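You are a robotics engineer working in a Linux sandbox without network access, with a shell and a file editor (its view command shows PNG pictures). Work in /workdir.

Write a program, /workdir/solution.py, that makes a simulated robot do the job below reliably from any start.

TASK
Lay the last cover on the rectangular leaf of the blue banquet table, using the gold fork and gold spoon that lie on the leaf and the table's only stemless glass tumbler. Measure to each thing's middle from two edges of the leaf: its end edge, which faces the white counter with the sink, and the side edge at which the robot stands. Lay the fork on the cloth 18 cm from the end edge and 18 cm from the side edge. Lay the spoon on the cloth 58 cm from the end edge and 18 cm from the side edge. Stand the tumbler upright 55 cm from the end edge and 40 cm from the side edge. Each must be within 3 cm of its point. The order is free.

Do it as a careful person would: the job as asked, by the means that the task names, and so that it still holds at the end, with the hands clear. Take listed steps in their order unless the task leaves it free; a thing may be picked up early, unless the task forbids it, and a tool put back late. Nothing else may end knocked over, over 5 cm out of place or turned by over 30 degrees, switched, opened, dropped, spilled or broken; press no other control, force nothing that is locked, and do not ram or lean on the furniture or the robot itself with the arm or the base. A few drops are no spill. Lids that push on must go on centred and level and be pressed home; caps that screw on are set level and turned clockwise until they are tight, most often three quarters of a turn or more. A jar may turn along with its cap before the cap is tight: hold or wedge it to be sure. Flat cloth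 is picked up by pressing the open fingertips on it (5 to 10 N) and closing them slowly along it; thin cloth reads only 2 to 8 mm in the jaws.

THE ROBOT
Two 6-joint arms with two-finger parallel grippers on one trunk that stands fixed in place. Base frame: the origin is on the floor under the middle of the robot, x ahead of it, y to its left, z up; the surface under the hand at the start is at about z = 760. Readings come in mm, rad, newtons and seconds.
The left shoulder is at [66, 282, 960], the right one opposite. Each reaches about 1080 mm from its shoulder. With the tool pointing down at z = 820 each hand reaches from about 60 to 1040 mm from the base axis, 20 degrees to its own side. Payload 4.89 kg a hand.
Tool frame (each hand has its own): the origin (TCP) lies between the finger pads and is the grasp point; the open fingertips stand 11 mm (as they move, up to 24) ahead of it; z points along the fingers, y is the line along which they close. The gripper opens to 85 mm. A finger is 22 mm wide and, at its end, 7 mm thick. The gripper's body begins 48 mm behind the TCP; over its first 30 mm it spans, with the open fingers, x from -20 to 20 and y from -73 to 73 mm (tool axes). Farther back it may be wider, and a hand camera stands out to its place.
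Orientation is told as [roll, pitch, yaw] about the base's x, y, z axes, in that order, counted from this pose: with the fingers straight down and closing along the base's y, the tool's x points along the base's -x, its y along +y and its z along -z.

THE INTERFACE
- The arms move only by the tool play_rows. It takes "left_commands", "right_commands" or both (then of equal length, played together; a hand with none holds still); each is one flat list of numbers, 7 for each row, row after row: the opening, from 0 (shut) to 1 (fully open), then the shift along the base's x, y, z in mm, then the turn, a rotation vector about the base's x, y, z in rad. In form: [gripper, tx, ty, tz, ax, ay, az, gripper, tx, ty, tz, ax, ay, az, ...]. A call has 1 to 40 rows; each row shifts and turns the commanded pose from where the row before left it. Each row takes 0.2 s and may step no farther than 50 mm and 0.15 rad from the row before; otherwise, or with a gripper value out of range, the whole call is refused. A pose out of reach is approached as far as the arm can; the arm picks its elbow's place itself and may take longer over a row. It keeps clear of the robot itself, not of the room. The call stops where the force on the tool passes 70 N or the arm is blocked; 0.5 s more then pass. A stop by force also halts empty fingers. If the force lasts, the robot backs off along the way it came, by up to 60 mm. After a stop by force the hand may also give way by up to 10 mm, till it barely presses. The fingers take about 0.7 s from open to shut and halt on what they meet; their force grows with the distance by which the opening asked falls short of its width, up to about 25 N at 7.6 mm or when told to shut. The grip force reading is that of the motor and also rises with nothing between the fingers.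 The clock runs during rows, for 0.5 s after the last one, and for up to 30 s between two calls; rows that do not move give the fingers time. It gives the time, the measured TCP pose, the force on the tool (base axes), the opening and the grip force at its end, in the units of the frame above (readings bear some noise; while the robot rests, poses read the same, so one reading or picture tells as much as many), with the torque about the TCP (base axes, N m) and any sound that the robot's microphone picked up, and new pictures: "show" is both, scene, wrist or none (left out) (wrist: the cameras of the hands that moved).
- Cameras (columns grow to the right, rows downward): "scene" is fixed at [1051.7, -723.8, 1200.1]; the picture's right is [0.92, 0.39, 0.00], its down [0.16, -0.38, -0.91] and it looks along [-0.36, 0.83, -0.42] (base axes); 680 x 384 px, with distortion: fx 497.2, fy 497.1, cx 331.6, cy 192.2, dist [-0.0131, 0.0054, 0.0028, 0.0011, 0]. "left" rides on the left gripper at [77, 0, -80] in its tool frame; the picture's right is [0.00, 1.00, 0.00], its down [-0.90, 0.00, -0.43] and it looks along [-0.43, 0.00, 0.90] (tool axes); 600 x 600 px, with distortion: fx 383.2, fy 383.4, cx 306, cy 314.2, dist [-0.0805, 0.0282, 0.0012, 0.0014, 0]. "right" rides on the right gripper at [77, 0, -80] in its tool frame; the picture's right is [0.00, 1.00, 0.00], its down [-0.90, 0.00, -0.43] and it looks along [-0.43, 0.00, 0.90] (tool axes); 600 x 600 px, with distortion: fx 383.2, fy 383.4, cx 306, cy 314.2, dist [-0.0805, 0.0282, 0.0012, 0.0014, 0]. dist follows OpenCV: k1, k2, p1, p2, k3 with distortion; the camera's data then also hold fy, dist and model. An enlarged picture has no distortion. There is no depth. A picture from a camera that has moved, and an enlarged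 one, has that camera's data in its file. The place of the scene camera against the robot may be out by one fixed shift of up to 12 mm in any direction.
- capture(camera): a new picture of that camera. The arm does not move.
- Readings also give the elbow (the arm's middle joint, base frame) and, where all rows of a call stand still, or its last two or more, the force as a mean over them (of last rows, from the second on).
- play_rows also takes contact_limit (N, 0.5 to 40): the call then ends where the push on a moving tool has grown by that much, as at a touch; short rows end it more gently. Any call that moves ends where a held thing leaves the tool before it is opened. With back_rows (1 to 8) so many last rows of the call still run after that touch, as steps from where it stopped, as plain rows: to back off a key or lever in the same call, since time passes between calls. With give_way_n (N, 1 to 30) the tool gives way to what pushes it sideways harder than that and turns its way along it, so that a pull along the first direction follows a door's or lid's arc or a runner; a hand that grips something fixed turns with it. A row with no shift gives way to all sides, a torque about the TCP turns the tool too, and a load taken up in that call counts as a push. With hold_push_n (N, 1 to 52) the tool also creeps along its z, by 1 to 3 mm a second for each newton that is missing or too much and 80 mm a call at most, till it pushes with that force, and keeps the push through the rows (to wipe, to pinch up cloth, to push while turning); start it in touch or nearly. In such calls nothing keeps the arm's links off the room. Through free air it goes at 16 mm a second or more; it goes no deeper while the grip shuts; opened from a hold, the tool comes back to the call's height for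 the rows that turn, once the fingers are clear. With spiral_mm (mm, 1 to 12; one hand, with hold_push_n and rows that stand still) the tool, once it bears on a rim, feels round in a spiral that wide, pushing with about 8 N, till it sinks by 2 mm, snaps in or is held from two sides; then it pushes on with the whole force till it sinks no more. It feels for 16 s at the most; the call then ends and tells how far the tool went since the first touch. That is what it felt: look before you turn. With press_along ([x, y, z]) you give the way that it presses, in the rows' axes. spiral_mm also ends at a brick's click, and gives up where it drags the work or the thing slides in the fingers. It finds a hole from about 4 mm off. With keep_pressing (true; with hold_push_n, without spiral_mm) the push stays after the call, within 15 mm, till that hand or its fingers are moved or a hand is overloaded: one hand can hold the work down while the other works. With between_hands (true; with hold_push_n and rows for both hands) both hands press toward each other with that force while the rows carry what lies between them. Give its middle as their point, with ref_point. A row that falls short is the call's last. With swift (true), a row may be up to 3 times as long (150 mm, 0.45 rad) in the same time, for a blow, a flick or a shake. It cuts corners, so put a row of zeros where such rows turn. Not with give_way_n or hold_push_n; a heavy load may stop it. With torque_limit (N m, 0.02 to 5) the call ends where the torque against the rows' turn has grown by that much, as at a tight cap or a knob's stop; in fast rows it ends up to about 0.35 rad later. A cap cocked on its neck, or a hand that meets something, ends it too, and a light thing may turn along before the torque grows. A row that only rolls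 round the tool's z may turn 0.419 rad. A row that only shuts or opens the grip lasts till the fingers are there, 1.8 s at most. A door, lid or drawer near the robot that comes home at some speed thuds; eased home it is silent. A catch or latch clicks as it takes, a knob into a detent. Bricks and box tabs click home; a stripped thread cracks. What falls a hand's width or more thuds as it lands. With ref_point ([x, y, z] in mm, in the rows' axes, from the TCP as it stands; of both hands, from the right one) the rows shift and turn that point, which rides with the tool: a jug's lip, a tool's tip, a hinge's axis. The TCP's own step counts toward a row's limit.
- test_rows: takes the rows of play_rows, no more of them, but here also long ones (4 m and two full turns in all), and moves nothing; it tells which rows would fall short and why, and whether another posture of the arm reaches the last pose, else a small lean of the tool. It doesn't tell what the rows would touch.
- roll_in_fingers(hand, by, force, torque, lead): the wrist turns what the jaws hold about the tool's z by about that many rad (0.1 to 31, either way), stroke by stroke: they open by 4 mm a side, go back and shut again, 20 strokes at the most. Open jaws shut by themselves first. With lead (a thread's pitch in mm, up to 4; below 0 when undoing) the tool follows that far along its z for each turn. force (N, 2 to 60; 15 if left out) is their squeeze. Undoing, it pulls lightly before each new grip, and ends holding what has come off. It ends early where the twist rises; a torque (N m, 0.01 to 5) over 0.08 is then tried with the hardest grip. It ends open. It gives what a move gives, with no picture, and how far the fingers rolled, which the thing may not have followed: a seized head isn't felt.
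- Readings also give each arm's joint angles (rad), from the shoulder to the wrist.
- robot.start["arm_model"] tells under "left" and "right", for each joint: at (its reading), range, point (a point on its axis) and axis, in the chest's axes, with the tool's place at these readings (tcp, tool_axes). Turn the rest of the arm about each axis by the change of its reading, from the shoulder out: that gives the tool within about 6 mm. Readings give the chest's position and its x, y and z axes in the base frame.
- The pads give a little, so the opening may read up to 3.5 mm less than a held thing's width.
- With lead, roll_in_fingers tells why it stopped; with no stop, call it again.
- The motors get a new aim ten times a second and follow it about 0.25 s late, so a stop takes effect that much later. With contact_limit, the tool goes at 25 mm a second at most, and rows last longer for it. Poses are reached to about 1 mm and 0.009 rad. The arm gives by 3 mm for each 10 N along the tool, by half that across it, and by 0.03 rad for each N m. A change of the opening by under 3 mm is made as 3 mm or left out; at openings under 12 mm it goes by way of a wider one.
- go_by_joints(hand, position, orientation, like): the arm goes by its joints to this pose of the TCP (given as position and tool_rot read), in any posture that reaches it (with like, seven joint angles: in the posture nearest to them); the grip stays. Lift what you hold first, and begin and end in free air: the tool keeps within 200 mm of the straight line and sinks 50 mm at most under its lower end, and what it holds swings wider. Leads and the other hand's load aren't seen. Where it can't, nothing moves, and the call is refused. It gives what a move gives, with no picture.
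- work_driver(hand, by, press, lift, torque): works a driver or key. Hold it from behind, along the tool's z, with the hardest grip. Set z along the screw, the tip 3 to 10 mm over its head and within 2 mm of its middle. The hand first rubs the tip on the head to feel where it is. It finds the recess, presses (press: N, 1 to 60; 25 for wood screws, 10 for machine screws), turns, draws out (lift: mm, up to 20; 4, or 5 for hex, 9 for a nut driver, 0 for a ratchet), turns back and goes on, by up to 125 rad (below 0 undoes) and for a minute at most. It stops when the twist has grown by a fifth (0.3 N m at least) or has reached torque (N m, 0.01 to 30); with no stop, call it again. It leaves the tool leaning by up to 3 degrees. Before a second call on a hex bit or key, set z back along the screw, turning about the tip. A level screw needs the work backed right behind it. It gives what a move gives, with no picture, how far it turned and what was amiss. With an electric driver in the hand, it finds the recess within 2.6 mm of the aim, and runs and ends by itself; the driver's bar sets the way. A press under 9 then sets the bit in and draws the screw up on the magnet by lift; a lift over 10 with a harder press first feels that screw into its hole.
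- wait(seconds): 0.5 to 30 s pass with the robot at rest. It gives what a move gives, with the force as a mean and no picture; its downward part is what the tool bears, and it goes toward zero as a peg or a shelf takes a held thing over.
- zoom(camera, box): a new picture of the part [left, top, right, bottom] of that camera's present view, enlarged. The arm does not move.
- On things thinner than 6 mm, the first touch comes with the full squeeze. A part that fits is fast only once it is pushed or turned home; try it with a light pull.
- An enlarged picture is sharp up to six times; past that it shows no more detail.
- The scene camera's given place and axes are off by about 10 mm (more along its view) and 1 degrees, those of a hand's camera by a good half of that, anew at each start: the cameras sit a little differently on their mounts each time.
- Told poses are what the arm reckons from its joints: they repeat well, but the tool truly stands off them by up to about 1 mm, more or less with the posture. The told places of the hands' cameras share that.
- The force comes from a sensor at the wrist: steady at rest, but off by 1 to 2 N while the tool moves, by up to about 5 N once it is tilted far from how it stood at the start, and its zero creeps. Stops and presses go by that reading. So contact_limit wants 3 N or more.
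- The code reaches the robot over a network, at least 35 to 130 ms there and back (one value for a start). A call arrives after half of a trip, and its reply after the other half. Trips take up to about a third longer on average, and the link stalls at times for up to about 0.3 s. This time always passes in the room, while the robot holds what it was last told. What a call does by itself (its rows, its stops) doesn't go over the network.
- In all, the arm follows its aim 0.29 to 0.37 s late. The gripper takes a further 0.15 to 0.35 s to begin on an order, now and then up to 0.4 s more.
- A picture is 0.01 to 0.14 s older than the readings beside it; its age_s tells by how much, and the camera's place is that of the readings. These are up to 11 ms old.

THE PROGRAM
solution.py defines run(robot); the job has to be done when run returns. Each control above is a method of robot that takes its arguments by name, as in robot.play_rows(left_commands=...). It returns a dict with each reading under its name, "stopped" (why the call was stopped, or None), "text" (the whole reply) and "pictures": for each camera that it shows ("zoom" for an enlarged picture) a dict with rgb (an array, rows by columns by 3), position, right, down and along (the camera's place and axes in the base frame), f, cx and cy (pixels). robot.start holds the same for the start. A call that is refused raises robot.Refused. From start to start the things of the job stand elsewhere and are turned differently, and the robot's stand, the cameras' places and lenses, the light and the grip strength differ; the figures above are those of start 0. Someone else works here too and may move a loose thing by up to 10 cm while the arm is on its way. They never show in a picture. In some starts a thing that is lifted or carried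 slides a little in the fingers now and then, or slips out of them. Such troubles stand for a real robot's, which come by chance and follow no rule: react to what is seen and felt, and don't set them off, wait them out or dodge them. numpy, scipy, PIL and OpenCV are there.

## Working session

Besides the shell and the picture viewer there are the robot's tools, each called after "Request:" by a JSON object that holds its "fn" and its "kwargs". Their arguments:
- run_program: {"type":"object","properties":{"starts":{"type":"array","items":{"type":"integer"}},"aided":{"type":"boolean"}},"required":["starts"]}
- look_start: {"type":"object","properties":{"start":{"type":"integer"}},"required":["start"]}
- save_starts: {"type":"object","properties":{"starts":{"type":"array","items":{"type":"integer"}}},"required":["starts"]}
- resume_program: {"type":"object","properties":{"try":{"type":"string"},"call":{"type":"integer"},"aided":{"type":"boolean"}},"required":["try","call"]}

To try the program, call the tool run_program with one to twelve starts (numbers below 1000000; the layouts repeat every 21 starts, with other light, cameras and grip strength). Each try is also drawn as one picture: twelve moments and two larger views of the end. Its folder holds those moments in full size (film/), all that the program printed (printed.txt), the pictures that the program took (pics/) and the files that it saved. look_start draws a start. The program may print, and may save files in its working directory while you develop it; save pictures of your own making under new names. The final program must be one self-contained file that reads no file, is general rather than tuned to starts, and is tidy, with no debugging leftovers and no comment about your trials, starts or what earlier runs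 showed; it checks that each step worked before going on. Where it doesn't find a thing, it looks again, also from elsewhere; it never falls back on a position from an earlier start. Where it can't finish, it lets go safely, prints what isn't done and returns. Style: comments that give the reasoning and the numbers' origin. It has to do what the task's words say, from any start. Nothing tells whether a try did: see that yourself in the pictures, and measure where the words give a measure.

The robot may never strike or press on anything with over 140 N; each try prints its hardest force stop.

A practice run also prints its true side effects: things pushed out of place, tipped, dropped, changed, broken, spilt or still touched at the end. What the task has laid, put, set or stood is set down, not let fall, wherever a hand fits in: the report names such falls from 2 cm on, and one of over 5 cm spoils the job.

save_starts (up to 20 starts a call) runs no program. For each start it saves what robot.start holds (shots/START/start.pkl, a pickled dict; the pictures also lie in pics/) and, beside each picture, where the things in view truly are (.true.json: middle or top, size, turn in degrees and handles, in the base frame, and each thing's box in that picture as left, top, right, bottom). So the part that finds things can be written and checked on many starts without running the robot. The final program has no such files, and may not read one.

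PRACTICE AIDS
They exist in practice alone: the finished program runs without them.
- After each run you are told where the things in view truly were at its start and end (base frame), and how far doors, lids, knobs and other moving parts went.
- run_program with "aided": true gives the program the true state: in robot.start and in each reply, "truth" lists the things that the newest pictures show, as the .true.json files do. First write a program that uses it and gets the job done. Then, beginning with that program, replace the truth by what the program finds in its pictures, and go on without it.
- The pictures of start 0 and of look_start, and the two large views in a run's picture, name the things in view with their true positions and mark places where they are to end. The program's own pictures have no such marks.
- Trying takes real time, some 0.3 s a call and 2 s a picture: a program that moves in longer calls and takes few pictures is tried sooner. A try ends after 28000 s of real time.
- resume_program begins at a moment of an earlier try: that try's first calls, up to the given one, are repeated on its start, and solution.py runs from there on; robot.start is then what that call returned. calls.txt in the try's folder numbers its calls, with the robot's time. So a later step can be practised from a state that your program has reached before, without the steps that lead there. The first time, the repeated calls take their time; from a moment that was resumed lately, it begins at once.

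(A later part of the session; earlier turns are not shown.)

```bash
cd /workdir && cat src/a_head.py src/b_const.py src/c_geom.py src/d_view.py src/e_hand.py
```

```text
"""Lay the last cover: fork, spoon and tumbler at their points on the table's leaf.

Plan
  1. Correct each hand camera's mount from the outline of its own finger pads.
  2. Find the leaf's corner, then the three things, in pictures from both hands.
  3. Move one thing at a time: look again from close by, grip, carry it just over the
     cloth, set it down, and measure where it lies.  A piece that is too far to grip is
     first drawn nearer with the fingertips.
  4. Measure all three once more, and redo any that is off.

Lengths are in mm and angles in rad, in the base frame.  A hand's pose is
[x, y, z, yaw, lean, pitch]: yaw is the way its camera faces, lean tips the fingers
along their closing line, and pitch tips them forward, away from the camera.
"""
import itertools

import cv2
import numpy as np
from scipy.ndimage import map_coordinates
from scipy.optimize import least_squares, minimize
from scipy.spatial.transform import Rotation

deg = np.radians
UP = np.array([0.0, 0.0, 1.0])

# ---- The job, as the task gives it ----
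TABLE_Z = 760.0
# From the end edge and from the side edge.
GOALS = {"fork": (180.0, 180.0), "spoon": (580.0, 180.0), "tumbler": (550.0, 400.0)}
TOLERANCE = 30.0
MOST_MOVED = 100.0  # by someone else
# A thing is laid again well inside the tolerance, which leaves over half of it for the
# errors of the leaf's edges and of the cameras.
ACCEPTED_MISS, ACCEPTED_TURN = 12.0, deg(15)
# Three moves and a last look do the job; the rest is for slips and for things that are moved.
MAX_STEPS, MAX_SETBACKS = 30, 3

# ---- The hand, from the robot's description ----
FINGERS_DOWN = np.diag([-1.0, 1.0, -1.0])  # tool axes at zero roll, pitch and yaw
MAX_OPENING = 85.0
PAD_HALF_WIDTH = 11.0
PAD_THICKNESS = 7.0
PAD_LENGTH = 37.5  # measured in the hand's pictures
CAMERA_AT = np.array([77.0, 0.0, -80.0])
ROW_TIME, MAX_ROWS = 0.2, 40
ROW_TURN = 0.14  # just under the limit of 0.15 rad

# ---- The table, measured in pictures from above ----
LEAF_LENGTH = 700  # along the side edge
# Both edges run straight for this far from the corner; farther on the side edge meets the
# table's round part.
EDGE_SPAN = 600
# The hanging cloth stands out from the leaf by this much, at its end and at its side.
CLOTH_OVERHANG = (3.0, 17.0)
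# Wherever a wrist can come, nothing tall stands within these distances of the end edge and
# the side edge.  Beyond them are the next cover's stemmed glass, of 205 mm, and the mill.
FREE_PART = np.array([1145.0, 795.0])
TALL_Z = TABLE_Z + 205

# ---- The things, measured in close pictures ----
# Along a piece from its middle toward its head: the place, half its width, its height.
PROFILES = {
    "fork": ((-100, -90, -75, -45, -15, 0, 18, 30, 43, 55, 100),
             (2, 6, 7, 6, 4.3, 3, 3, 7, 12, 12.5, 12),
             (2, 3, 5, 8, 12, 13, 11, 8, 4, 2, 11)),
    "spoon": ((-100, -90, -75, -45, -15, 0, 20, 33, 45, 63, 80, 92, 100),
              (2, 6, 7, 6, 4.3, 3, 3, 6, 17, 21.5, 19, 12, 2),
              (2, 3, 5, 9, 14, 15, 13, 11, 12, 13, 14, 15, 16)),
}
CUTLERY_Z = TABLE_Z + 8  # half the height of a piece
# The rolls about its length at which a piece comes to rest: face up, face down, and for the
# fork on either edge, where its outer tine props it up.
ROLLS = {"fork": deg([0, 180, 125, -125]), "spoon": deg([0, 180])}
RIM_Z, RIM_RADIUS, TUMBLER_RADIUS = TABLE_Z + 84, 36.5, 43.5

# ---- Moving ----
# In mm a second: the longest rows allowed; so slow that a thing that slips stays where it
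# lands; and the most that the robot allows when it feels for a touch.
FREE_SPEED, CARRY_SPEED, FEEL_SPEED = 240.0, 70.0, 25.0
TRAVEL_Z = TALL_Z + 55  # the fingertips, 24 mm at most, then pass 30 mm over everything
WRIST_ROOM = 190.0  # the wrist's housings, and 120 mm for a glass that has been moved
FINGER_ROOM = 25.0  # beside a thing that is set down, for a finger that opens
TIP_GAP = 2.0  # between fingertips and cloth: twice the error of a pose
LAST_CORRECTION = 6.0  # a plan is kept if a close look moves its grip by less than this

# ---- Looking ----
# Stations (x, y, z, pitch in degrees) of the left and the right hand, which together show all
# that is in reach.  The first look back, so that edges near the robot face away from them.
SURVEY = (((570, 60, 1095, -25), (570, -380, 1095, -25)),
          ((725, 300, 1095, -25), (725, -150, 1095, -25)),
          ((730, 260, 1130, 0), (730, -220, 1130, 0)),
          ((850, 260, 1130, 15), (850, -300, 1130, 15)))
# If they do not show the corner, they are gone through again from higher up and further aside.
SURVEY_SHIFTS = ((0, 0, 0), (-50, 80, 60), (-50, -80, 60))
# Points from the end edge and the side edge whose surroundings cover the leaf.
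SEARCH = ((250, 120), (600, 120), (900, 280), (900, 560), (600, 450), (250, 450))


# ======================================================================================
# Geometry
# ======================================================================================

def wrap(angle):
    return (angle + np.pi) % (2 * np.pi) - np.pi


def heading(angle):
    return np.array([np.cos(angle), np.sin(angle)])


def bearing(vector):
    return np.arctan2(vector[1], vector[0])


def distance(a, b):
    """Between two points, seen from above."""
    return np.hypot(a[0] - b[0], a[1] - b[1])


def left_of(vector):
    return np.array([-vector[1], vector[0]])


def at_height(xy, z):
    """Points of the plan, given a height."""
    xy = np.asarray(xy, float)
    return np.concatenate([xy, np.broadcast_to(z, xy.shape[:-1])[..., None]], -1)


def tool_axes(pose):
    yaw, lean, pitch = pose[3:]
    return Rotation.from_euler("ZXY", [yaw, lean, -pitch]).as_matrix() @ FINGERS_DOWN


def shifted(pose, shift):
    return np.r_[pose[:3] + shift, pose[3:]]


def raised(pose, height):
    return shifted(pose, height * UP)


def tip_length(opening):
    """How far the fingertips stand ahead of the TCP.

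    The pads swing on links of 57 mm, which gives the stated 11 mm open and 24 mm at most.
    """
    return 24.3 - 57.0 * (1 - np.sqrt(1 - ((opening - 12.0) / 114.0) ** 2))


def tip_corners(pose, opening):
    """The four outer corners of the fingertips, relative to the TCP."""
    y = opening / 2 + PAD_THICKNESS
    corners = [(sx * PAD_HALF_WIDTH, sy * y, tip_length(opening))
               for sx in (-1, 1) for sy in (-1, 1)]
    return np.array(corners) @ tool_axes(pose).T


def tip_height(pose, opening):
    """The z of the fingertips' lowest corner."""
    return pose[2] + tip_corners(pose, opening)[:, 2].min()


# ======================================================================================
# Pictures
# ======================================================================================

def sample(image, pixels, outside=np.nan):
    """The image's values at (column, row) positions."""
    return map_coordinates(image, [pixels[..., 1], pixels[..., 0]], order=1, cval=outside)


class Camera:
    """A lens at a place; the columns of axes are the picture's right, down and along."""

    def __init__(self, picture, position, axes):
        self.picture, self.position, self.axes = picture, position, axes

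    @classmethod
    def told(cls, picture):
        axes = np.array([picture["right"], picture["down"], picture["along"]], float).T
        return cls(picture, np.array(picture["position"], float), axes)

    def corrected(self, mount):
        """The camera shifted and turned by six numbers, in its own axes."""
        return Camera(self.picture, self.position + self.axes @ mount[:3],
                      self.axes @ Rotation.from_rotvec(mount[3:]).as_matrix())

    def in_frame(self, origin, axes):
        return Camera(self.picture, axes.T @ (self.position - origin), axes.T @ self.axes)

    def project(self, points):
        lens = self.picture
        local = (points - self.position) @ self.axes
        depth = np.maximum(local[..., 2], 1e-3)
        x, y = local[..., 0] / depth, local[..., 1] / depth
        # The lens polynomial holds only in and near the picture; send the rest far outside.
        lost = x * x + y * y > 2.5
        x, y = np.where(lost, 3.0, x), np.where(lost, 3.0, y)
        k1, k2, p1, p2, k3 = lens.get("dist", np.zeros(5))
        r2 = x * x + y * y
        radial = 1 + r2 * (k1 + r2 * (k2 + r2 * k3))
        u = x * radial + 2 * p1 * x * y + p2 * (r2 + 2 * x * x)
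        v = y * radial + p1 * (r2 + 2 * y * y) + 2 * p2 * x * y
        return np.stack([lens["f"] * u + lens["cx"],
                         lens.get("fy", lens["f"]) * v + lens["cy"]], -1)


def pad_outline():
    """Points on the edges of the open pads that the hand's camera sees against the room.

    Returns the points and their edges' directions in the tool frame.  The ends of the
    edges are left out, because the pads' corners are rounded.
    """
    x, y, tip = PAD_HALF_WIDTH, MAX_OPENING / 2, tip_length(MAX_OPENING)
    root = tip - PAD_LENGTH
    edges = [((x, y + 2.5, tip), (x, y + 6, tip), 4),
             ((x - 4, y, tip), (4 - x, y, tip), 8),
             ((-x, y, tip - 4), (-x, y, root + 1), 16),
             ((-x, y + 0.6, root), (-x, y + 2.6, root), 3)]
    points, directions = [], []
    for (start, end, count), side in itertools.product(edges, (1, -1)):
        start, end = np.multiply(start, (1, side, 1)), np.multiply(end, (1, side, 1))
        points += list(np.linspace(start, end, count))
        directions += [(end - start) / np.linalg.norm(end - start)] * count
    return np.array(points), np.array(directions)


def fit_mount(camera):
    """The mount's error, from a camera given in the tool frame; None if the pads don't fit.

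    The told place is out by several mm, more than the open jaws have to spare round the
    tumbler.  At the pads one mm is over three pixels, so they show that error well.
    """
    grey = camera.picture["rgb"].astype(np.float32).mean(2)
    points, directions = pad_outline()
    middles = np.sign(points[:, 1:2]) * [0, MAX_OPENING / 2 + 3, 0] - [0, 0, 8]

    def outline(cam):
        pixels = cam.project(points)
        normals = (cam.project(points + 0.1 * directions) - pixels)[:, ::-1] * [1, -1]
        normals *= np.sign(((pixels - cam.project(middles)) * normals).sum(1))[:, None]
        return pixels, normals / np.linalg.norm(normals, axis=1)[:, None]

    # First the shift alone, on a grid of some three times the stated spread: the pads are
    # darker than whatever lies behind them.
    across, along = np.arange(-15, 15.1), np.arange(-24, 24.1, 1.5)
    shifts = np.stack(np.meshgrid(across, across, along), -1).reshape(-1, 3)
    pixels = camera.project(points[::2] - (shifts @ camera.axes.T)[:, None])
    step = 3 * outline(camera)[1][::2]
    soft = cv2.GaussianBlur(np.log(grey + 20), (0, 0), 2.5)
    contrast = np.nan_to_num(sample(soft, pixels + step) - sample(soft, pixels - step))
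    mount = np.r_[shifts[np.clip(contrast, -0.3, 0.4).mean(1).argmax()], 0, 0, 0]

    # Then all six numbers, on the sharpest step within so many pixels of each point, held by
    # the stated spread.  A step under 6 grey levels is grain; a good one is right to 0.5 pixels.
    spread = np.array([4, 4, 7, 0.007, 0.007, 0.007])
    sharp = cv2.GaussianBlur(grey, (0, 0), 0.8)
    for reach in (6, 3, 2):
        pixels, normals = outline(camera.corrected(mount))
        offsets = np.arange(-reach, reach + 0.01, 0.1)
        scan = pixels[:, None] + offsets[:, None] * normals[:, None]
        step = 0.7 * normals[:, None]
        rise = np.nan_to_num(sample(sharp, scan + step) - sample(sharp, scan - step))
        best = rise.argmax(1)
        seen = (rise.max(1) > 6) & (best > 0) & (best < len(offsets) - 1)
        edge = pixels + offsets[best, None] * normals

        def misses(m):
            return ((camera.corrected(m).project(points) - edge) * normals).sum(1)[seen]

        mount = least_squares(lambda m: np.r_[misses(m) / 0.5, m / spread], mount,
                              loss="soft_l1", x_scale=spread).x
    return mount if (abs(misses(mount)) < 0.7).sum() > 0.6 * len(points) else None


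class Grid:
    """A rectangle of the plan in square cells: rows run along y, columns along x."""

    def __init__(self, low, high, cell):
        self.low, self.cell = np.asarray(low, float), cell
        self.points = np.stack(np.meshgrid(np.arange(low[0], high[0], cell),
                                           np.arange(low[1], high[1], cell)), -1)

    def sample(self, image, xy):
        return sample(image, (xy - self.low) / self.cell)


class View:
    """A picture from a hand's camera, with the mount corrected and the fingers masked."""

    def __init__(self, hand, picture):
        self.camera = Camera.told(picture)
        if hand.mount is not None:
            self.camera = self.camera.corrected(hand.mount)
        self.rgb = picture["rgb"].astype(np.float32)
        height, width = self.rgb.shape[:2]
        self.clear = np.full((height, width), 255, np.uint8)
        on_tool = self.camera.in_frame(np.array(hand.read("position")), hand.measured_axes())
        # The outlines of a finger and its links in the tool frame, with 2 mm to spare.
        half, tip = hand.read("opening") / 2, tip_length(hand.read("opening"))
        finger = np.array([(13, half - 1, tip + 2), (13, half + 9, tip + 2), (-13, half - 1, tip),
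                           (9, half + 16, tip - 6), (-13, half - 2, tip - 40)])
        knuckle = np.array([(15, half + 17, tip - 28), (15, half + 48, tip - 38)])
        for side in (-1, 1):
            front = on_tool.project(finger * [1, side, 1])
            back = on_tool.project(knuckle * [1, side, 1])
            foot = (front[-1, 0] - side * 25, height)
            for part in (np.vstack([front, foot, back[0]]),
                         np.vstack([back, foot, (width / 2 + side * width, height + 150)])):
                cv2.fillConvexPoly(self.clear, cv2.convexHull(part.astype(np.int32)), 0)
        palm = on_tool.project(np.array([-17.0, 0.0, -46.0]))
        self.clear[int(palm[1]):] = 0

    def plan(self, grid, z):
        """The picture laid on the level plane at z, and where it shows that plane."""
        pixels = self.camera.project(at_height(grid.points, z)).astype(np.float32)
        image = cv2.remap(self.rgb, pixels, None, cv2.INTER_LINEAR, borderMode=cv2.BORDER_REPLICATE)
        seen = cv2.remap(self.clear, pixels, None, cv2.INTER_NEAREST) > 0
        # Beyond 70 degrees from straight down, things are too foreshortened to measure.
        eye = self.camera.position
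        near = np.linalg.norm(grid.points - eye[:2], axis=2) < np.tan(deg(70)) * (eye[2] - z)
        return image, seen & near

    def onto(self, points, z):
        """Where points appear in the plan at height z."""
        eye = self.camera.position
        return eye[:2] + (points[..., :2] - eye[:2]) * (eye[2] - z) / (eye[2] - points[..., 2:])


def warmth(image):
    """Red over blue, whatever the brightness: least for the cloth, then the floor, then gold."""
    return (image[..., 0] - image[..., 2]) / (image.mean(2) + 20)


def merged(maps):
    """The mean of several plans, each with NaN where it shows nothing."""
    maps = np.array(maps)
    return (np.nansum(maps, 0) / np.maximum(np.isfinite(maps).sum(0), 1)).astype(np.float32)


def peaks(score, count, apart):
    """The (row, column) of the highest points of a map, at least so many cells apart."""
    score, found = score.copy(), []
    for _ in range(count):
        row, column = np.unravel_index(score.argmax(), score.shape)
        found.append((row, column))
        cv2.circle(score, (int(column), int(row)), apart, -1.0, -1)
    return found


# ======================================================================================
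# Arms
# ======================================================================================

class Setback(Exception):
    """A step did not go as planned; the message says what was seen or felt."""


class Hand:
    """One arm with its gripper and camera."""

    def __init__(self, robot, side):
        self.robot, self.side = robot, side
        self.outward = 1 if side == "left" else -1
        self.reading = robot.start
        self.opening = MAX_OPENING
        self.mount = None

        # The arm is two links in an upright plane and a wrist that is set off beside it.
        model = robot.start["arm_model"][side]
        chest, origin = np.array(robot.start["chest axes"]), robot.start["chest position"]
        points, axes = np.array(model["point"]) @ chest + origin, np.array(model["axis"]) @ chest
        wrist = points[5] + axes[5] * ((points[6] - points[5]) @ axes[5])
        self.base = np.r_[points[0, :2], points[1, 2]]
        self.wrist_offset = (wrist - self.base) @ axes[1]
        self.upper_arm, self.forearm, self.wrist_link = (
            np.linalg.norm(np.cross(link, axes[1]))
            for link in (points[3] - points[1], points[4] - points[3], wrist - points[4]))
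        self.tool_length = np.linalg.norm(np.array(model["tcp"]) @ chest + origin - wrist)
        self.pose = self.measured_pose()

    def read(self, name):
        return self.reading[f"{self.side}_{name}"]

    def measured_axes(self):
        return Rotation.from_euler("xyz", self.read("tool_rot")).as_matrix() @ FINGERS_DOWN

    def measured_pose(self):
        turn = Rotation.from_matrix(self.measured_axes() @ FINGERS_DOWN)
        yaw, lean, pitch = turn.as_euler("ZXY")
        return self.unwound(np.r_[self.read("position"), yaw, lean, -pitch])

    def outlook(self, point):
        """The direction from the arm's base to a point."""
        return bearing(point[:2] - self.base[:2])

    def unwound(self, pose):
        """The same pose, its yaw counted from the middle of the last joint's range."""
        middle = self.outlook(pose)
        return np.r_[pose[:3], middle + wrap(pose[3] - middle), pose[4:]]

    def joints(self, pose):
        """The arm at a pose: reach to spare, last joint's angle, and its bends' places."""
        axes = tool_axes(pose)
        wrist = pose[:3] - self.tool_length * axes[:, 2]
        radius = max(np.linalg.norm((wrist - self.base)[:2]), abs(self.wrist_offset))
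        ahead = at_height(heading(self.outlook(wrist) - np.arcsin(self.wrist_offset / radius)), 0)
        beside = at_height(left_of(ahead), 0)
        link = np.cross(axes[:, 2], beside)
        link /= np.linalg.norm(link)
        knuckle = wrist - self.wrist_link * link
        forearm_end = knuckle - self.wrist_offset * beside
        spare = self.upper_arm + self.forearm - np.linalg.norm(forearm_end - self.base)
        roll = np.arctan2(link @ axes[:, 1], -link @ axes[:, 0])
        return spare, roll, np.array([forearm_end, knuckle, wrist])

    def reaches(self, pose):
        """Whether the pose is in reach, with room for a last correction.

        The last joint has its stops at 2.97 rad either way.
        """
        spare, roll, _ = self.joints(pose)
        return spare >= LAST_CORRECTION and abs(roll) < 2.7

    def drawn_in(self, pose):
        """The pose, moved toward the arm's base until it is 2 mm within reach."""
        for _ in range(5):
            short = 2.0 - self.joints(pose)[0]
            if short < 0.1:
                break
            pose = shifted(pose, at_height(-short * heading(self.outlook(pose)), 0))
        return pose

    def path(self, start, targets, speed):
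        """One pose a row through the targets, easing in and out."""
        step = speed * ROW_TIME
        turn = min(step / 200, ROW_TURN)  # a piece's ends then swing at half that speed
        poses, last = [], self.unwound(start)
        for target in map(self.unwound, targets):
            # Where the straight line leaves the arm's reach, the way follows its border.
            way = np.array([self.drawn_in(pose) for pose in np.linspace(last, target, 12)])
            change = np.diff(way, axis=0)
            rows = np.r_[0, np.cumsum(np.maximum(np.linalg.norm(change[:, :3], axis=1) / step,
                                                 np.linalg.norm(change[:, 3:], axis=1) / turn))]
            if rows[-1] > 0.01:
                count = int(np.ceil(rows[-1]))
                marks = np.r_[np.arange(0.5, count), count] * rows[-1] / count
                poses += list(np.array([np.interp(marks, rows, column) for column in way.T]).T)
            last = target
        return poses

    def rows(self, poses):
        """The commands that lead from the present pose through these."""
        numbers = []
        for before, after in zip([self.pose, *poses], poses):
            turn = Rotation.from_matrix(tool_axes(after) @ tool_axes(before).T).as_rotvec()
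            numbers += [self.opening / MAX_OPENING, *(after - before)[:3], *turn]
        return [float(number) for number in numbers]

    def move(self, *targets, speed=FREE_SPEED, **options):
        """Go through the targets; anything that stops the arm is a setback."""
        stopped = play({self: self.path(self.pose, targets, speed)}, **options)
        if stopped:
            raise Setback(f"the {self.side} hand was stopped: {stopped}")

    def feel(self, target, force):
        """Go slowly to the target or to a touch; returns the distance that is left."""
        play({self: self.path(self.pose, [target], FEEL_SPEED)}, contact_limit=force)
        return np.linalg.norm((self.measured_pose() - target)[:3])

    def grip(self, opening):
        """Drive the jaws to an opening, and return the one at which they halt."""
        self.opening = opening
        play({self: []}, settle=2)
        return self.read("opening")

    def way_to(self, target):
        """The path to a pose; one that leaves the hand's own room goes over the tallest things."""
        change = self.unwound(target) - self.pose
        targets = [target]
        if np.linalg.norm(change[:2]) > 80 or np.linalg.norm(change[3:]) > deg(30):
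            targets = [raised(pose, max(TRAVEL_Z - pose[2], 0)) for pose in (self.pose, target)]
            targets.append(target)
        return self.path(self.pose, targets, FREE_SPEED)

    def rest(self):
        """Go up and to the arm's own side, clear of the table and of the other arm."""
        stopped = play({self: self.way_to(np.array([500.0, 450 * self.outward, 1100, 0, 0, 0]))})
        if stopped:
            raise Setback(f"the {self.side} hand was stopped: {stopped}")

    def view(self):
        """The picture that came with the last reading; the first good one sets the mount."""
        picture = self.reading["pictures"][self.side]
        if self.mount is None:
            self.mount = fit_mount(Camera.told(picture).in_frame(np.array(self.read("position")),
                                                                 self.measured_axes()))
        return View(self, picture)


def play(paths, settle=0, show="none", **options):
    """Play the paths of one or both hands, then some still rows; returns any reason to stop."""
    count = max(len(path) for path in paths.values()) + settle
    paths = {hand: path + [(path or [hand.pose])[-1]] * (count - len(path))
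             for hand, path in paths.items()}
    for first in range(0, count, MAX_ROWS):
        parts = {hand: path[first:first + MAX_ROWS] for hand, path in paths.items()}
        commands = {f"{hand.side}_commands": hand.rows(part) for hand, part in parts.items()}
        reply = next(iter(paths)).robot.play_rows(
            **commands, **options, show=show if first + MAX_ROWS >= count else "none")
        for hand, part in parts.items():
            hand.reading = reply
            # Rows count from the commanded pose, which a stop brings back to the tool.
            hand.pose = hand.measured_pose() if reply["stopped"] else part[-1]
        if reply["stopped"]:
            return reply["stopped"]
    return None


def look_from(poses):
    """Take one or both hands to their poses with open jaws, and return what they see."""
    for hand in poses:
        hand.opening = MAX_OPENING
    # One still row lets the arm catch up: a picture may be older than its readings.
    stopped = play({hand: hand.way_to(pose) for hand, pose in poses.items()}, 1, "wrist")
    if stopped:
        raise Setback(f"an arm was stopped on its way: {stopped}")
    return [hand.view() for hand in poses]
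```

```bash
cd /workdir && cat src/f_leaf.py src/g_things.py
```

```text
# ======================================================================================
# Finding the leaf
# ======================================================================================

class Leaf:
    """The leaf's corner, from which the task measures.

    Seen from above, the end edge leaves that corner a quarter turn to the left of the side
    edge.  That holds wherever round the corner the robot stands.
    """

    def __init__(self, corner, angle):
        self.corner, self.angle = corner, angle
        self.axes = np.array([heading(angle), left_of(heading(angle))])

    def point(self, from_end, from_side):
        return self.corner + np.array([from_end, from_side]) @ self.axes

    def measure(self, xy):
        return (xy - self.corner) @ self.axes.T

    def spots(self):
        """Places on the near part of the leaf with room for a piece to turn."""
        return [self.point(a, b) for a in range(120, LEAF_LENGTH, 70) for b in range(120, 500, 70)]


def brink_points(view):
    """Places where the cloth ends sharply against the warmer floor, and their outward normals.

    Only edges that face away from the camera count: from there the hanging cloth is hidden
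    and the outline is the top's own.  The borders of sunlight are too soft to pass.
    """
    grid = Grid(view.camera.position[:2] - 600, view.camera.position[:2] + 600, 1.5)
    image, seen = view.plan(grid, TABLE_Z)
    tone = cv2.GaussianBlur(warmth(image), (0, 0), 1.2)
    tone[cv2.erode(seen.astype(np.uint8), np.ones((7, 7))) == 0] = np.nan
    slope = np.stack(np.gradient(tone, grid.cell)[::-1], -1)
    steepness = np.nan_to_num(np.linalg.norm(slope, axis=2))
    steep = steepness > 0.006  # the least step that counts, 0.03, blurred over 5 mm
    points, normals = grid.points[steep], slope[steep] / steepness[steep, None]
    keep = ((points - view.camera.position[:2]) * normals).sum(1) > (
        np.tan(deg(8)) * (view.camera.position[2] - TABLE_Z))
    for side in (-1, 1):
        keep &= steepness[steep] >= grid.sample(steepness, points + side * grid.cell * normals)
    # A step, not a line: tile joints and cutlery have the same ground on both sides.
    for gap in (8, 20):
        keep &= (grid.sample(tone, points + gap * normals)
                 - grid.sample(tone, points - gap * normals)) > 0.03
    return points[keep], normals[keep]


def find_leaf(views):
    """The leaf, from the best pair of square edges that end in one corner; else None."""
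    points, normals = map(np.concatenate, zip(*[brink_points(view) for view in views]))

    def facing(angle):
        return points[normals @ heading(angle) > np.cos(deg(20))]

    def lines(angle):
        """Offsets of the three fullest lines with this outward normal."""
        counts = np.histogram(facing(angle) @ heading(angle), np.arange(-1500, 1501, 2))[0]
        counts = cv2.GaussianBlur(counts[None].astype(np.float32), (0, 0), 1.5)
        return [2 * column - 1499 for _, column in peaks(counts, 3, 10)]

    def on_edge(leaf, edge):
        """Points on the side edge (0) or the end edge (1), and how far from the corner."""
        near = facing(bearing(-leaf.axes[1 - edge]))
        local = leaf.measure(near)
        close = abs(local[:, 1 - edge]) < 6
        return near[close], local[close, edge]

    def seen_lengths(leaf):
        """How much of each edge shows, less what runs on past the corner, in mm."""
        lengths = []
        for edge in (0, 1):
            counts = np.histogram(on_edge(leaf, edge)[1], np.arange(-200, EDGE_SPAN + 1, 10))[0]
            lengths.append(10 * ((counts[20:] > 2).sum() - 2 * (counts[:18] > 2).sum()))
        return lengths

    # The table lies ahead of the robot, so the corner opens away from it.  200 mm of each edge
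    # give the direction well enough for points that are 600 mm from the corner.
    guesses = [Leaf(-end * heading(angle) - side * left_of(heading(angle)), angle)
               for angle in deg(np.arange(-135, 45, 1.0))
               for end in lines(angle + np.pi) for side in lines(angle - np.pi / 2)]
    leaf = max(guesses, key=lambda g: np.prod(np.maximum(seen_lengths(g), 0)))
    if min(seen_lengths(leaf)) < 200:
        return None
    for _ in range(2):
        side, end = (near[(along > 20) & (along < EDGE_SPAN)]
                     for near, along in (on_edge(leaf, 0), on_edge(leaf, 1)))

        def misses(x):
            trial = Leaf(x[:2], x[2])
            return np.r_[trial.measure(side)[:, 1], trial.measure(end)[:, 0]]

        x = least_squares(misses, [*leaf.corner, leaf.angle], loss="soft_l1").x
        leaf = Leaf(x[:2], x[2])
    return Leaf(leaf.point(*CLOTH_OVERHANG), leaf.angle)


# ======================================================================================
# Finding the things
# ======================================================================================

class Thing:
    """Where one of the three things is.

    A piece of cutlery's head points along angle, and roll turns its face from up to the left.
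    """

    def __init__(self, kind, xy, angle=0.0, roll=0.0, score=0.0):
        self.kind, self.xy, self.angle = kind, np.asarray(xy, float), angle
        self.roll, self.score = roll, score
        self.edge = round(np.sin(roll))  # 0 if it lies flat, else the side that it faces

    def placed(self, local):
        """Points given in the thing's own frame, in the base frame."""
        axes = np.array([heading(self.angle), left_of(heading(self.angle))])
        return np.c_[self.xy + local[:, :2] @ axes, TABLE_Z + local[:, 2]]

    def discs(self):
        """Upright cylinders that cover the thing: rows of x, y, top and radius."""
        if self.kind == "tumbler":
            return np.array([[*self.xy, RIM_Z, TUMBLER_RADIUS]])
        along = np.linspace(-95, 95, 20)
        half_width, height = (np.interp(along, PROFILES[self.kind][0], row)
                              for row in PROFILES[self.kind][1:])
        return np.c_[self.placed(np.c_[along, 0 * along, height]), np.maximum(half_width, 6)]

    def gap(self, other):
        """The free distance between two things, seen from above."""
        mine, theirs = self.discs()[:, None], other.discs()
        apart = np.linalg.norm((mine - theirs)[..., :2], axis=2)
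        return (apart - mine[..., 3] - theirs[:, 3]).min()


def probes(kind, roll):
    """Points on a piece and just beside it, with weights that add up to +1 and to -1.

    Every cross-section counts alike, so that a bowl alone does not pass for a spoon.
    """
    grid = Grid((-112, -32), (113, 33), 2.0)
    x, y = grid.points[..., 0], grid.points[..., 1]
    places, half_widths, heights = PROFILES[kind]
    middle = CUTLERY_Z - TABLE_Z
    half_width, rise = np.interp(x, places, half_widths), np.interp(x, places, heights) - middle
    across = (y - rise * np.sin(roll)) / np.cos(roll)
    z = middle + rise * np.cos(roll) - np.clip(across, -half_width, half_width) * np.sin(roll)
    inside = (abs(x) <= places[-1]) & (abs(across) <= half_width)
    gap = grid.cell * cv2.distanceTransform((~inside).astype(np.uint8), cv2.DIST_L2, 3)
    beside = (gap > 2) & (gap < 11)
    share = inside / np.maximum(inside.sum(0), 1)
    weights = share / share.sum() - beside / beside.sum()
    return at_height(grid.points, z)[inside | beside], weights[inside | beside]


def gold_plan(view, grid):
    """How much warmer each cell is than the cloth round it, from 0 to 1; NaN where unseen."""
    image, seen = view.plan(grid, CUTLERY_Z)
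    if not seen.any():
        return np.full(seen.shape, np.nan, np.float32)
    tone = warmth(image)
    # The cloth's tone is the median over 120 mm, of which a spoon's bowl fills a fifth.
    # Creases and grain stay within 0.04 of that, and gold lies some 0.2 or more over it.
    levels = np.clip(128 + 200 * np.where(seen, tone, np.median(tone[seen])), 0, 255)
    cloth = (cv2.medianBlur(levels.astype(np.uint8), int(60 / grid.cell) * 2 + 1) - 128.0) / 200
    gold = (seen * np.clip((tone - cloth - 0.04) / 0.15, 0, 1)).astype(np.float32)
    # White highlights and the gaps between the tines leave holes up to 7 mm wide.
    size = int(3.5 / grid.cell) * 2 + 1
    gold = cv2.morphologyEx(gold, cv2.MORPH_CLOSE, np.ones((size, size), np.uint8))
    return np.where(seen, gold, np.nan)


def find_cutlery(views, grid, allowed):
    """The fork and the spoon, by kind, as far as the views show them whole in allowed cells."""
    plans = [gold_plan(view, grid) for view in views]
    shapes = {(kind, roll): probes(kind, roll) for kind in ROLLS for roll in ROLLS[kind]}

    # Roughly, on one plan for all views: the best heading of any shape in every cell.
    gold = cv2.resize(merged(plans), None, fx=0.5, fy=0.5, interpolation=cv2.INTER_AREA)
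    angles = deg(np.arange(0, 360, 5.0))
    bins = (np.arange(-40, 42) - 0.5) * 2 * grid.cell
    scores = []
    for angle, (points, weights) in itertools.product(angles, shapes.values()):
        x, y, _ = Thing(None, (0, 0), angle).placed(points).T
        scores.append(cv2.filter2D(gold, -1, np.histogram2d(y, x, bins, weights=weights)[0],
                                   borderType=cv2.BORDER_CONSTANT))
    scores = np.array(scores)
    cells = grid.points[::2, ::2][:gold.shape[0], :gold.shape[1]]
    rough = scores.max(0) * allowed(cells)

    def fitted(kind, roll, xy, angle):
        """The best place near a guess, and whether the views show the piece whole there."""
        points, weights = shapes[kind, roll]

        def seen_gold(x, among):
            spots = Thing(kind, x[:2], x[2] / 100).placed(points)
            return np.array([grid.sample(plan, view.onto(spots, CUTLERY_Z))
                             for view, plan in among])

        x = np.r_[xy, 100 * angle]
        shares = np.isfinite(seen_gold(x, zip(views, plans))).mean(1)
        among = [(views[i], plans[i]) for i in np.argsort(-shares)[:3]]
        best = minimize(lambda x: -merged(seen_gold(x, among)) @ weights, x, method="Nelder-Mead",
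                        options=dict(initial_simplex=x + 5 * np.eye(4, 3), xatol=0.3, fatol=0.003))
        seen = np.isfinite(seen_gold(best.x, among)).any(0)
        whole = min(seen[weights > 0].mean(), seen[weights < 0].mean()) > 0.92
        # Seen aslant, the rolls look alike to within 0.05, and face up is much the likeliest.
        return Thing(kind, best.x[:2], best.x[2] / 100, roll, -best.fun - 0.05 * (roll != 0)), whole

    pieces = []
    for row, column in peaks(rough, 6, int(15 / grid.cell)):
        xy, angle = cells[row, column], angles[scores[:, row, column].argmax() // len(shapes)]
        if rough[row, column] > 0.3 and all(p.gap(Thing("fork", xy, angle)) > 0 for p in pieces):
            # Every shape both ways round, then each once more from the winner's place.
            for turns in ((0, np.pi), (0,)):
                fits = [fitted(*shape, xy, angle + turn) for shape in shapes for turn in turns]
                piece, whole = max(fits, key=lambda fit: fit[0].score)
                xy, angle = piece.xy, piece.angle
            # A perfect fit scores 1, and one that has half of a piece under it 0.5.
            if whole and piece.score > 0.6 and allowed(piece.xy):
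                pieces.append(piece)
    return {piece.kind: piece for piece in sorted(pieces, key=lambda p: p.score)}


def rim_plan(view, grid):
    """How much each cell at the rim's height looks like a thin dark line; NaN where unseen.

    The rim is under 4 mm wide, and darker than what lies behind it by a quarter or more.
    """
    image, seen = view.plan(grid, RIM_Z)
    grey = np.log(image.mean(2) + 20)
    size = int(4 / grid.cell) * 2 + 1
    dark = cv2.morphologyEx(grey, cv2.MORPH_BLACKHAT, np.ones((size, size), np.uint8))
    return np.where(seen, np.clip(dark / 0.25, 0, 1), np.nan).astype(np.float32)


def find_tumbler(views, grid, allowed):
    """The tumbler, or None.

    Clear glass shows little, but its rim is a dark line.  Only a rim of this size at this
    height is a circle of the right radius in the plan, which leaves out the stemmed glasses.
    """
    plans = [rim_plan(view, grid) for view in views]
    span = np.arange(-36, 37) * grid.cell
    off_rim = abs(np.hypot(span, span[:, None]) - RIM_RADIUS)
    on, beside = off_rim < 2.5, abs(off_rim - 7) < 2
    ring = on / on.sum() - beside / beside.sum()
    rough = cv2.filter2D(merged(plans), -1, ring) * allowed(grid.points)
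    spokes = heading(deg(np.arange(0, 360, 5.0))).T
    radii = RIM_RADIUS + np.arange(-6, 6.1, 0.5)

    def circle(plan, xy):
        """The rim's middle in one view and the share of it that shows; None if under half."""
        for _ in range(2):
            dark = grid.sample(plan, xy + spokes[:, None] * radii[:, None])
            dark = cv2.blur(np.nan_to_num(dark), (5, 1))
            seen = dark.max(1) > 0.25
            if seen.mean() < 0.55:
                return None
            rim = (xy + spokes * radii[dark.argmax(1), None])[seen]
            fit = least_squares(lambda x: np.linalg.norm(rim - x[:2], axis=1) - x[2],
                                [*xy, RIM_RADIUS], loss="cauchy")
            xy = fit.x[:2]
        share = (abs(fit.fun) < 1.2).sum() / len(spokes)
        return (xy, share) if share > 0.5 and abs(fit.x[2] - RIM_RADIUS) < 2.5 else None

    found = []
    for cell in peaks(rough, 4, int(20 / grid.cell)):
        circles = [c for c in (circle(plan, grid.points[cell]) for plan in plans) if c]
        if circles:
            middles, shares = zip(*circles)
            found.append(Thing("tumbler", np.average(middles, 0, shares), score=sum(shares)))
    return max(found, key=lambda thing: thing.score, default=None)


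def still_there(view, thing):
    """Whether a view from just over a thing, which hides part of it, shows it in its place.

    Bare cloth gives no contrast and a piece in its place nearly 1, so the limit lies midway.
    """
    grid = Grid(thing.xy - 130, thing.xy + 130, 1.0)
    if thing.kind == "tumbler":
        seen = find_tumbler([view], grid, lambda xy: 1.0)
        log("     last look", seen and ((seen.xy - thing.xy).round(1), round(seen.score, 2)))  # DEBUG
        return seen is not None and np.linalg.norm(seen.xy - thing.xy) < 6
    points, weights = probes(thing.kind, thing.roll)
    gold = grid.sample(gold_plan(view, grid), view.onto(thing.placed(points), CUTLERY_Z))
    on, beside = (gold[part & np.isfinite(gold)] for part in (weights > 0, weights < 0))
    log("     last look", on.size, round(on.mean() - beside.mean(), 2))  # DEBUG
    return on.size > 0 and on.mean() - beside.mean() > 0.45
```

```bash
cd /workdir && cat src/h_plan.py
```

```text
# ======================================================================================
# Planning a move
# ======================================================================================

class Grip:
    """How one kind of thing is held.

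    holds is the range of openings that show it in the jaws, approach the height from which the
    fingers feel their way down, and lift the height at which it is carried: over the cloth's
    creases, and under the 20 mm from which a slip would be a fall.
    """

    def __init__(self, open_to, shut_to, holds, approach, lift):
        self.open_to, self.shut_to, self.holds = open_to, shut_to, holds
        self.approach, self.lift = approach, lift


# Cutlery is taken by its neck, which is at its middle and reads 8 to 12 mm in the jaws, or 4 mm
# on edge.  An opening of 26 mm leaves 7 mm a side for errors, and fits in beside another piece.
CUTLERY_GRIP = Grip(open_to=26.0, shut_to=0.0, holds=(1.5, 17.0), approach=25.0, lift=15.0)
# The tumbler's belly is wider than the jaws, so it is taken 15 mm under its rim, where it
# measures 79 mm.  Asking for 68 mm gives the full squeeze and no more travel than that needs.
TUMBLER_GRIP = Grip(open_to=MAX_OPENING, shut_to=68.0, holds=(73.0, 84.0), approach=35.0, lift=12.0)
# Two fingers apart, behind a piece's neck, draw it along without turning it.
RAKE = Grip(open_to=34.0, shut_to=None, holds=None, approach=25.0, lift=0.0)
# Shut fingers let it turn, but they can come at it aslant, which reaches farther.
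HOOK = Grip(open_to=0.0, shut_to=None, holds=None, approach=25.0, lift=0.0)


class Move:
    """One hand takes one thing at pick, and goes with it through the poses of route."""

    def __init__(self, hand, thing, grip, pick, route):
        self.hand, self.thing, self.grip, self.pick, self.route = hand, thing, grip, pick, route

    def thing_at(self, pose):
        """Where the thing is when the hand that holds it is at this pose."""
        turn = pose[3] - self.pick[3]
        x, y = self.thing.xy - self.pick[:2]
        return Thing(self.thing.kind, pose[:2] + x * heading(turn) + y * left_of(heading(turn)),
                     self.thing.angle + turn)

    def is_clear(self, others):
        """Whether hand and thing keep off the others from the grip to the release."""
        if not others:
            return True
        poses = self.hand.path(self.pick, self.route, 100.0)  # one pose every 20 mm
        # 15 mm allow for a piece that turns in the jaws; a thing that lies tight against
        # another only has to come no nearer.
        gap = min(15.0, min(self.thing.gap(other) for other in others) - 1)
        return (all(self.thing_at(pose).gap(other) > gap for pose in poses for other in others)
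                and all(keeps_off(self.hand, self.grip, pose, others)
                        for pose in [self.pick, *poses]))


def keeps_off(hand, grip, pose, things):
    """Whether the hand at a pose stays 2 mm, the error of a close look, off the things.

    Fingers, body and camera are taken as balls (x, y, z, radius in the tool frame) that cover
    the stated sizes.  The wrist's housings stand out 70 mm from its bends.
    """
    if not things:
        return True
    y, tip = grip.open_to / 2 + PAD_THICKNESS / 2, tip_length(grip.open_to)
    finger = [(x, y, tip - 3, 4) for x in (-8, 0, 8)] + [(0, y + 10, -15, 22), (0, 50, -60, 33)]
    body = [(0, 0, -80, 50), (0, 0, -140, 55), (82, 0, -90, 22)]
    balls = np.array(finger + [(x, -y, z, r) for x, y, z, r in finger] + body)
    centres = np.r_[pose[:3] + balls[:, :3] @ tool_axes(pose).T, hand.joints(pose)[2]][:, None]
    radii = np.r_[balls[:, 3], 70, 70, 70][:, None]
    discs = np.concatenate([thing.discs() for thing in things])
    beside = np.linalg.norm(centres[..., :2] - discs[:, :2], axis=2) - discs[:, 3]
    above = centres[..., 2] - discs[:, 2]
    return (np.hypot(np.maximum(beside, 0), np.maximum(above, 0)) - radii).min() > 2


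def viewing_pose(point, turn, away, off_fingers):
    """The pose that has a point so far from its camera, at an angle to the fingers' direction."""
    pose = np.r_[point, turn]
    sight = CAMERA_AT + away * np.array([-np.sin(off_fingers), 0, np.cos(off_fingers)])
    return shifted(pose, -tool_axes(pose) @ sight)


def close_look(thing, pose):
    """A pose over a grip's, and turned like it, from which the whole thing shows.

    At 210 mm and 22 degrees a piece lies between the picture's top and the fingers.  A hand
    that is pitched far forward goes higher, so that it looks down by 40 degrees at least.
    The open fingers stay over the tumbler's height, wherever that stands.
    """
    point = at_height(thing.xy, RIM_Z if thing.kind == "tumbler" else CUTLERY_Z)
    pose = viewing_pose(point, pose[3:], 210.0, min(deg(22), deg(50) - pose[5]))
    return raised(pose, max(RIM_Z + 15 - tip_height(pose, MAX_OPENING), 0))


def wide_look(hand, xy):
    """A pose from which the cloth shows for 200 mm round a point; pitched if that is far.

    That takes a height of 420 mm, with the point in the middle of what the fingers leave free.
    """
    for pitch in deg(np.arange(0, 36, 5)):
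        pose = viewing_pose(at_height(xy, TABLE_Z), (hand.outlook(xy), 0, pitch),
                            420 / np.cos(pitch + deg(13)), deg(13))
        if hand.reaches(pose):
            break
    return pose


def within_reach(hand, grip, pose):
    return hand.reaches(pose) and hand.reaches(raised(pose, grip.approach))


def last_look(grip, pose):
    """The pose from which the hand feels its way down: its camera is still 60 mm over the grip."""
    return raised(pose, max(grip.approach, 60 - (tool_axes(pose) @ CAMERA_AT)[2]))


def neck_pose(piece, along, turn, lean, pitch):
    """The jaws round a piece, so far from its middle, their lowest corner just over the cloth."""
    places, _, heights = PROFILES[piece.kind]
    neck = piece.placed(np.array([[along, 0, np.interp(along, places, heights) - 2]]))[0]
    pose = np.r_[neck, piece.angle + turn, lean, pitch]
    fingers = tool_axes(pose)[:, 2]
    too_low = TABLE_Z + TIP_GAP - tip_height(pose, CUTLERY_GRIP.open_to)
    return shifted(pose, fingers * too_low / fingers[2])


def cutlery_grips(hands, piece, goal):
    """Hand, pick and place for a piece, the most upright first.

    Tilting the fingers outward adds reach.  Both ends get the same tilt, so the piece stays
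    level.  A lean lifts one fingertip and twists the flat neck, so it is kept to 6 degrees,
    which leaves 5 mm of pad below the neck.  Grips off the middle are for a piece that lies
    tight beside the other; it is lower there, so they have no lean.

    The jaws stand a fork that is on its edge upright.  By its profile it falls on its back
    once it leans 20 degrees that way, so it is set down with 35 degrees more lean.
    """
    def cost(option):
        """Tilt in rad, a lean counting double; a half turn and a long reach only break ties."""
        hand, along, turn, lean, pitch = option
        far = max(distance(end.xy, hand.base) for end in (piece, goal))
        return abs(along) / 30 + 2 * abs(lean) + abs(pitch) + turn / 20 + far / 2000

    holds = [(0, lean) for lean in deg(np.arange(-6, 7, 3))] + [(-25, 0), (-50, 0)]
    options = [(hand, along, turn, lean, pitch) for hand in hands for along, lean in holds
               for turn in (0, np.pi) for pitch in deg(np.arange(-30, 31, 5))]
    for hand, along, turn, lean, pitch in sorted(options, key=cost):
        pick = neck_pose(piece, along, turn, lean, pitch)
        if within_reach(hand, CUTLERY_GRIP, pick):
            place = neck_pose(goal, along, turn, lean + deg(35) * piece.edge * np.cos(turn), pitch)
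            if within_reach(hand, CUTLERY_GRIP, place):
                yield hand, pick, place


def tumbler_grips(hands, leaf, tumbler, goal):
    """Hand, pick and place for the tumbler, the best first.

    Pitched forward, the wrist comes lower than the tall things that stand round the free part
    of the table.  So the hand is swung about the tumbler to keep the wrist off that border,
    and pitched further where that buys room to swing.
    """
    def cost(hand, pose):
        """150 mm of missing room weigh like one rad of pitch; height is half as good as room."""
        bends = hand.joints(pose)[2]
        room = (FREE_PART - leaf.measure(bends[:, :2])).min(1) + (bends[:, 2] - TALL_Z) / 2
        return max(WRIST_ROOM - room.min(), 0) / 150 + 0.1 * abs(pose[3] - hand.outlook(pose))

    options = []
    for hand, pitch in itertools.product(hands, deg(np.arange(20, 66, 5))):
        ends = []
        for end in (tumbler, goal):
            poses = [np.array([*end.xy, RIM_Z, hand.outlook(end.xy) + swing, 0, pitch])
                     for swing in deg(np.arange(-50, 51, 5))]
            ends.append(min((pose for pose in poses if within_reach(hand, TUMBLER_GRIP, pose)),
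                            key=lambda pose: cost(hand, pose), default=None))
        if all(end is not None for end in ends):
            options.append((pitch + cost(hand, ends[0]), hand, *ends))
    return [option[1:] for option in sorted(options, key=lambda option: option[0])]


def plan_carry(hands, leaf, thing, goal, others):
    """A move that carries a thing to a goal, round the others and not over them; or None."""
    if any(goal.gap(other) < FINGER_ROOM for other in others):
        return None
    if thing.kind == "tumbler":
        grip, grips = TUMBLER_GRIP, tumbler_grips(hands, leaf, thing, goal)
    else:
        grip, grips = CUTLERY_GRIP, cutlery_grips(hands, thing, goal)
    grips = ((hand, *ends) for hand, *ends in grips
             if all(keeps_off(hand, grip, end, others) for end in ends))
    spots = sorted(leaf.spots(), key=lambda xy: distance(xy, thing.xy) + distance(xy, goal.xy))
    for hand, pick, place in itertools.islice(grips, 3):
        # Straight, else by way of one spot, with the turn made after it or before it.
        detours = [[np.r_[xy, end[2:]], place] for xy in spots for end in (pick, place)]
        for route in [[place], *detours]:
            move = Move(hand, thing, grip, pick, route)
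            if all(map(hand.reaches, route)) and move.is_clear(others):
                return move
    return None


def drag_pose(piece, grip, along, across, yaw, pitch):
    """The fingertips on the cloth just beyond a piece, which is to be drawn against across."""
    places, half_widths, heights = PROFILES[piece.kind]
    # The fingers slope back over the piece; 5 mm more allow for the error of its place.
    beyond = (np.interp(along, places, half_widths) + 5
              + np.interp(along, places, heights) * np.tan(pitch))
    pose = np.array([*piece.xy + along * heading(piece.angle), TABLE_Z + TIP_GAP, yaw, 0, pitch])
    corners = tip_corners(pose, grip.open_to)
    lowest = corners[np.argsort(corners[:, 2])[:2]]
    beyond += np.ptp(lowest[:, :2] @ across) / 2
    return shifted(pose, at_height(beyond * across, 0) - lowest.mean(0))


def plan_drag(hands, piece, others):
    """A move that draws a piece nearer, where it is too far to grip; or None.

    Fingers that are pitched forward reach 100 mm farther than those that can grip it.  Past
    50 degrees the camera would come down on the cloth.  If the middle is out of reach even
    so, the nearer end is drawn in.  The stroke is shortened where something is in its way.
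    """
    holds = [(RAKE, 0)] + [(HOOK, along) for along in (0, -30, 25, -60, 60, -80, 80, -90, 90)]
    pitches = deg(np.arange(25, 51, 2.5))
    for stroke, (grip, along), pitch, hand in itertools.product((70, 40), holds, pitches, hands):
        outlook = hand.outlook(piece.xy + along * heading(piece.angle))
        across = left_of(heading(piece.angle))
        across = across * np.sign(across @ heading(outlook))
        slant = 0 if grip is RAKE else np.clip(wrap(outlook - bearing(across)), -deg(45), deg(45))
        pose = drag_pose(piece, grip, along, across, bearing(across) + slant, pitch)
        move = Move(hand, piece, grip, pose, [shifted(pose, at_height(-stroke * across, 0))])
        if hand.reaches(pose) and move.is_clear(others):
            return move
    return None
```

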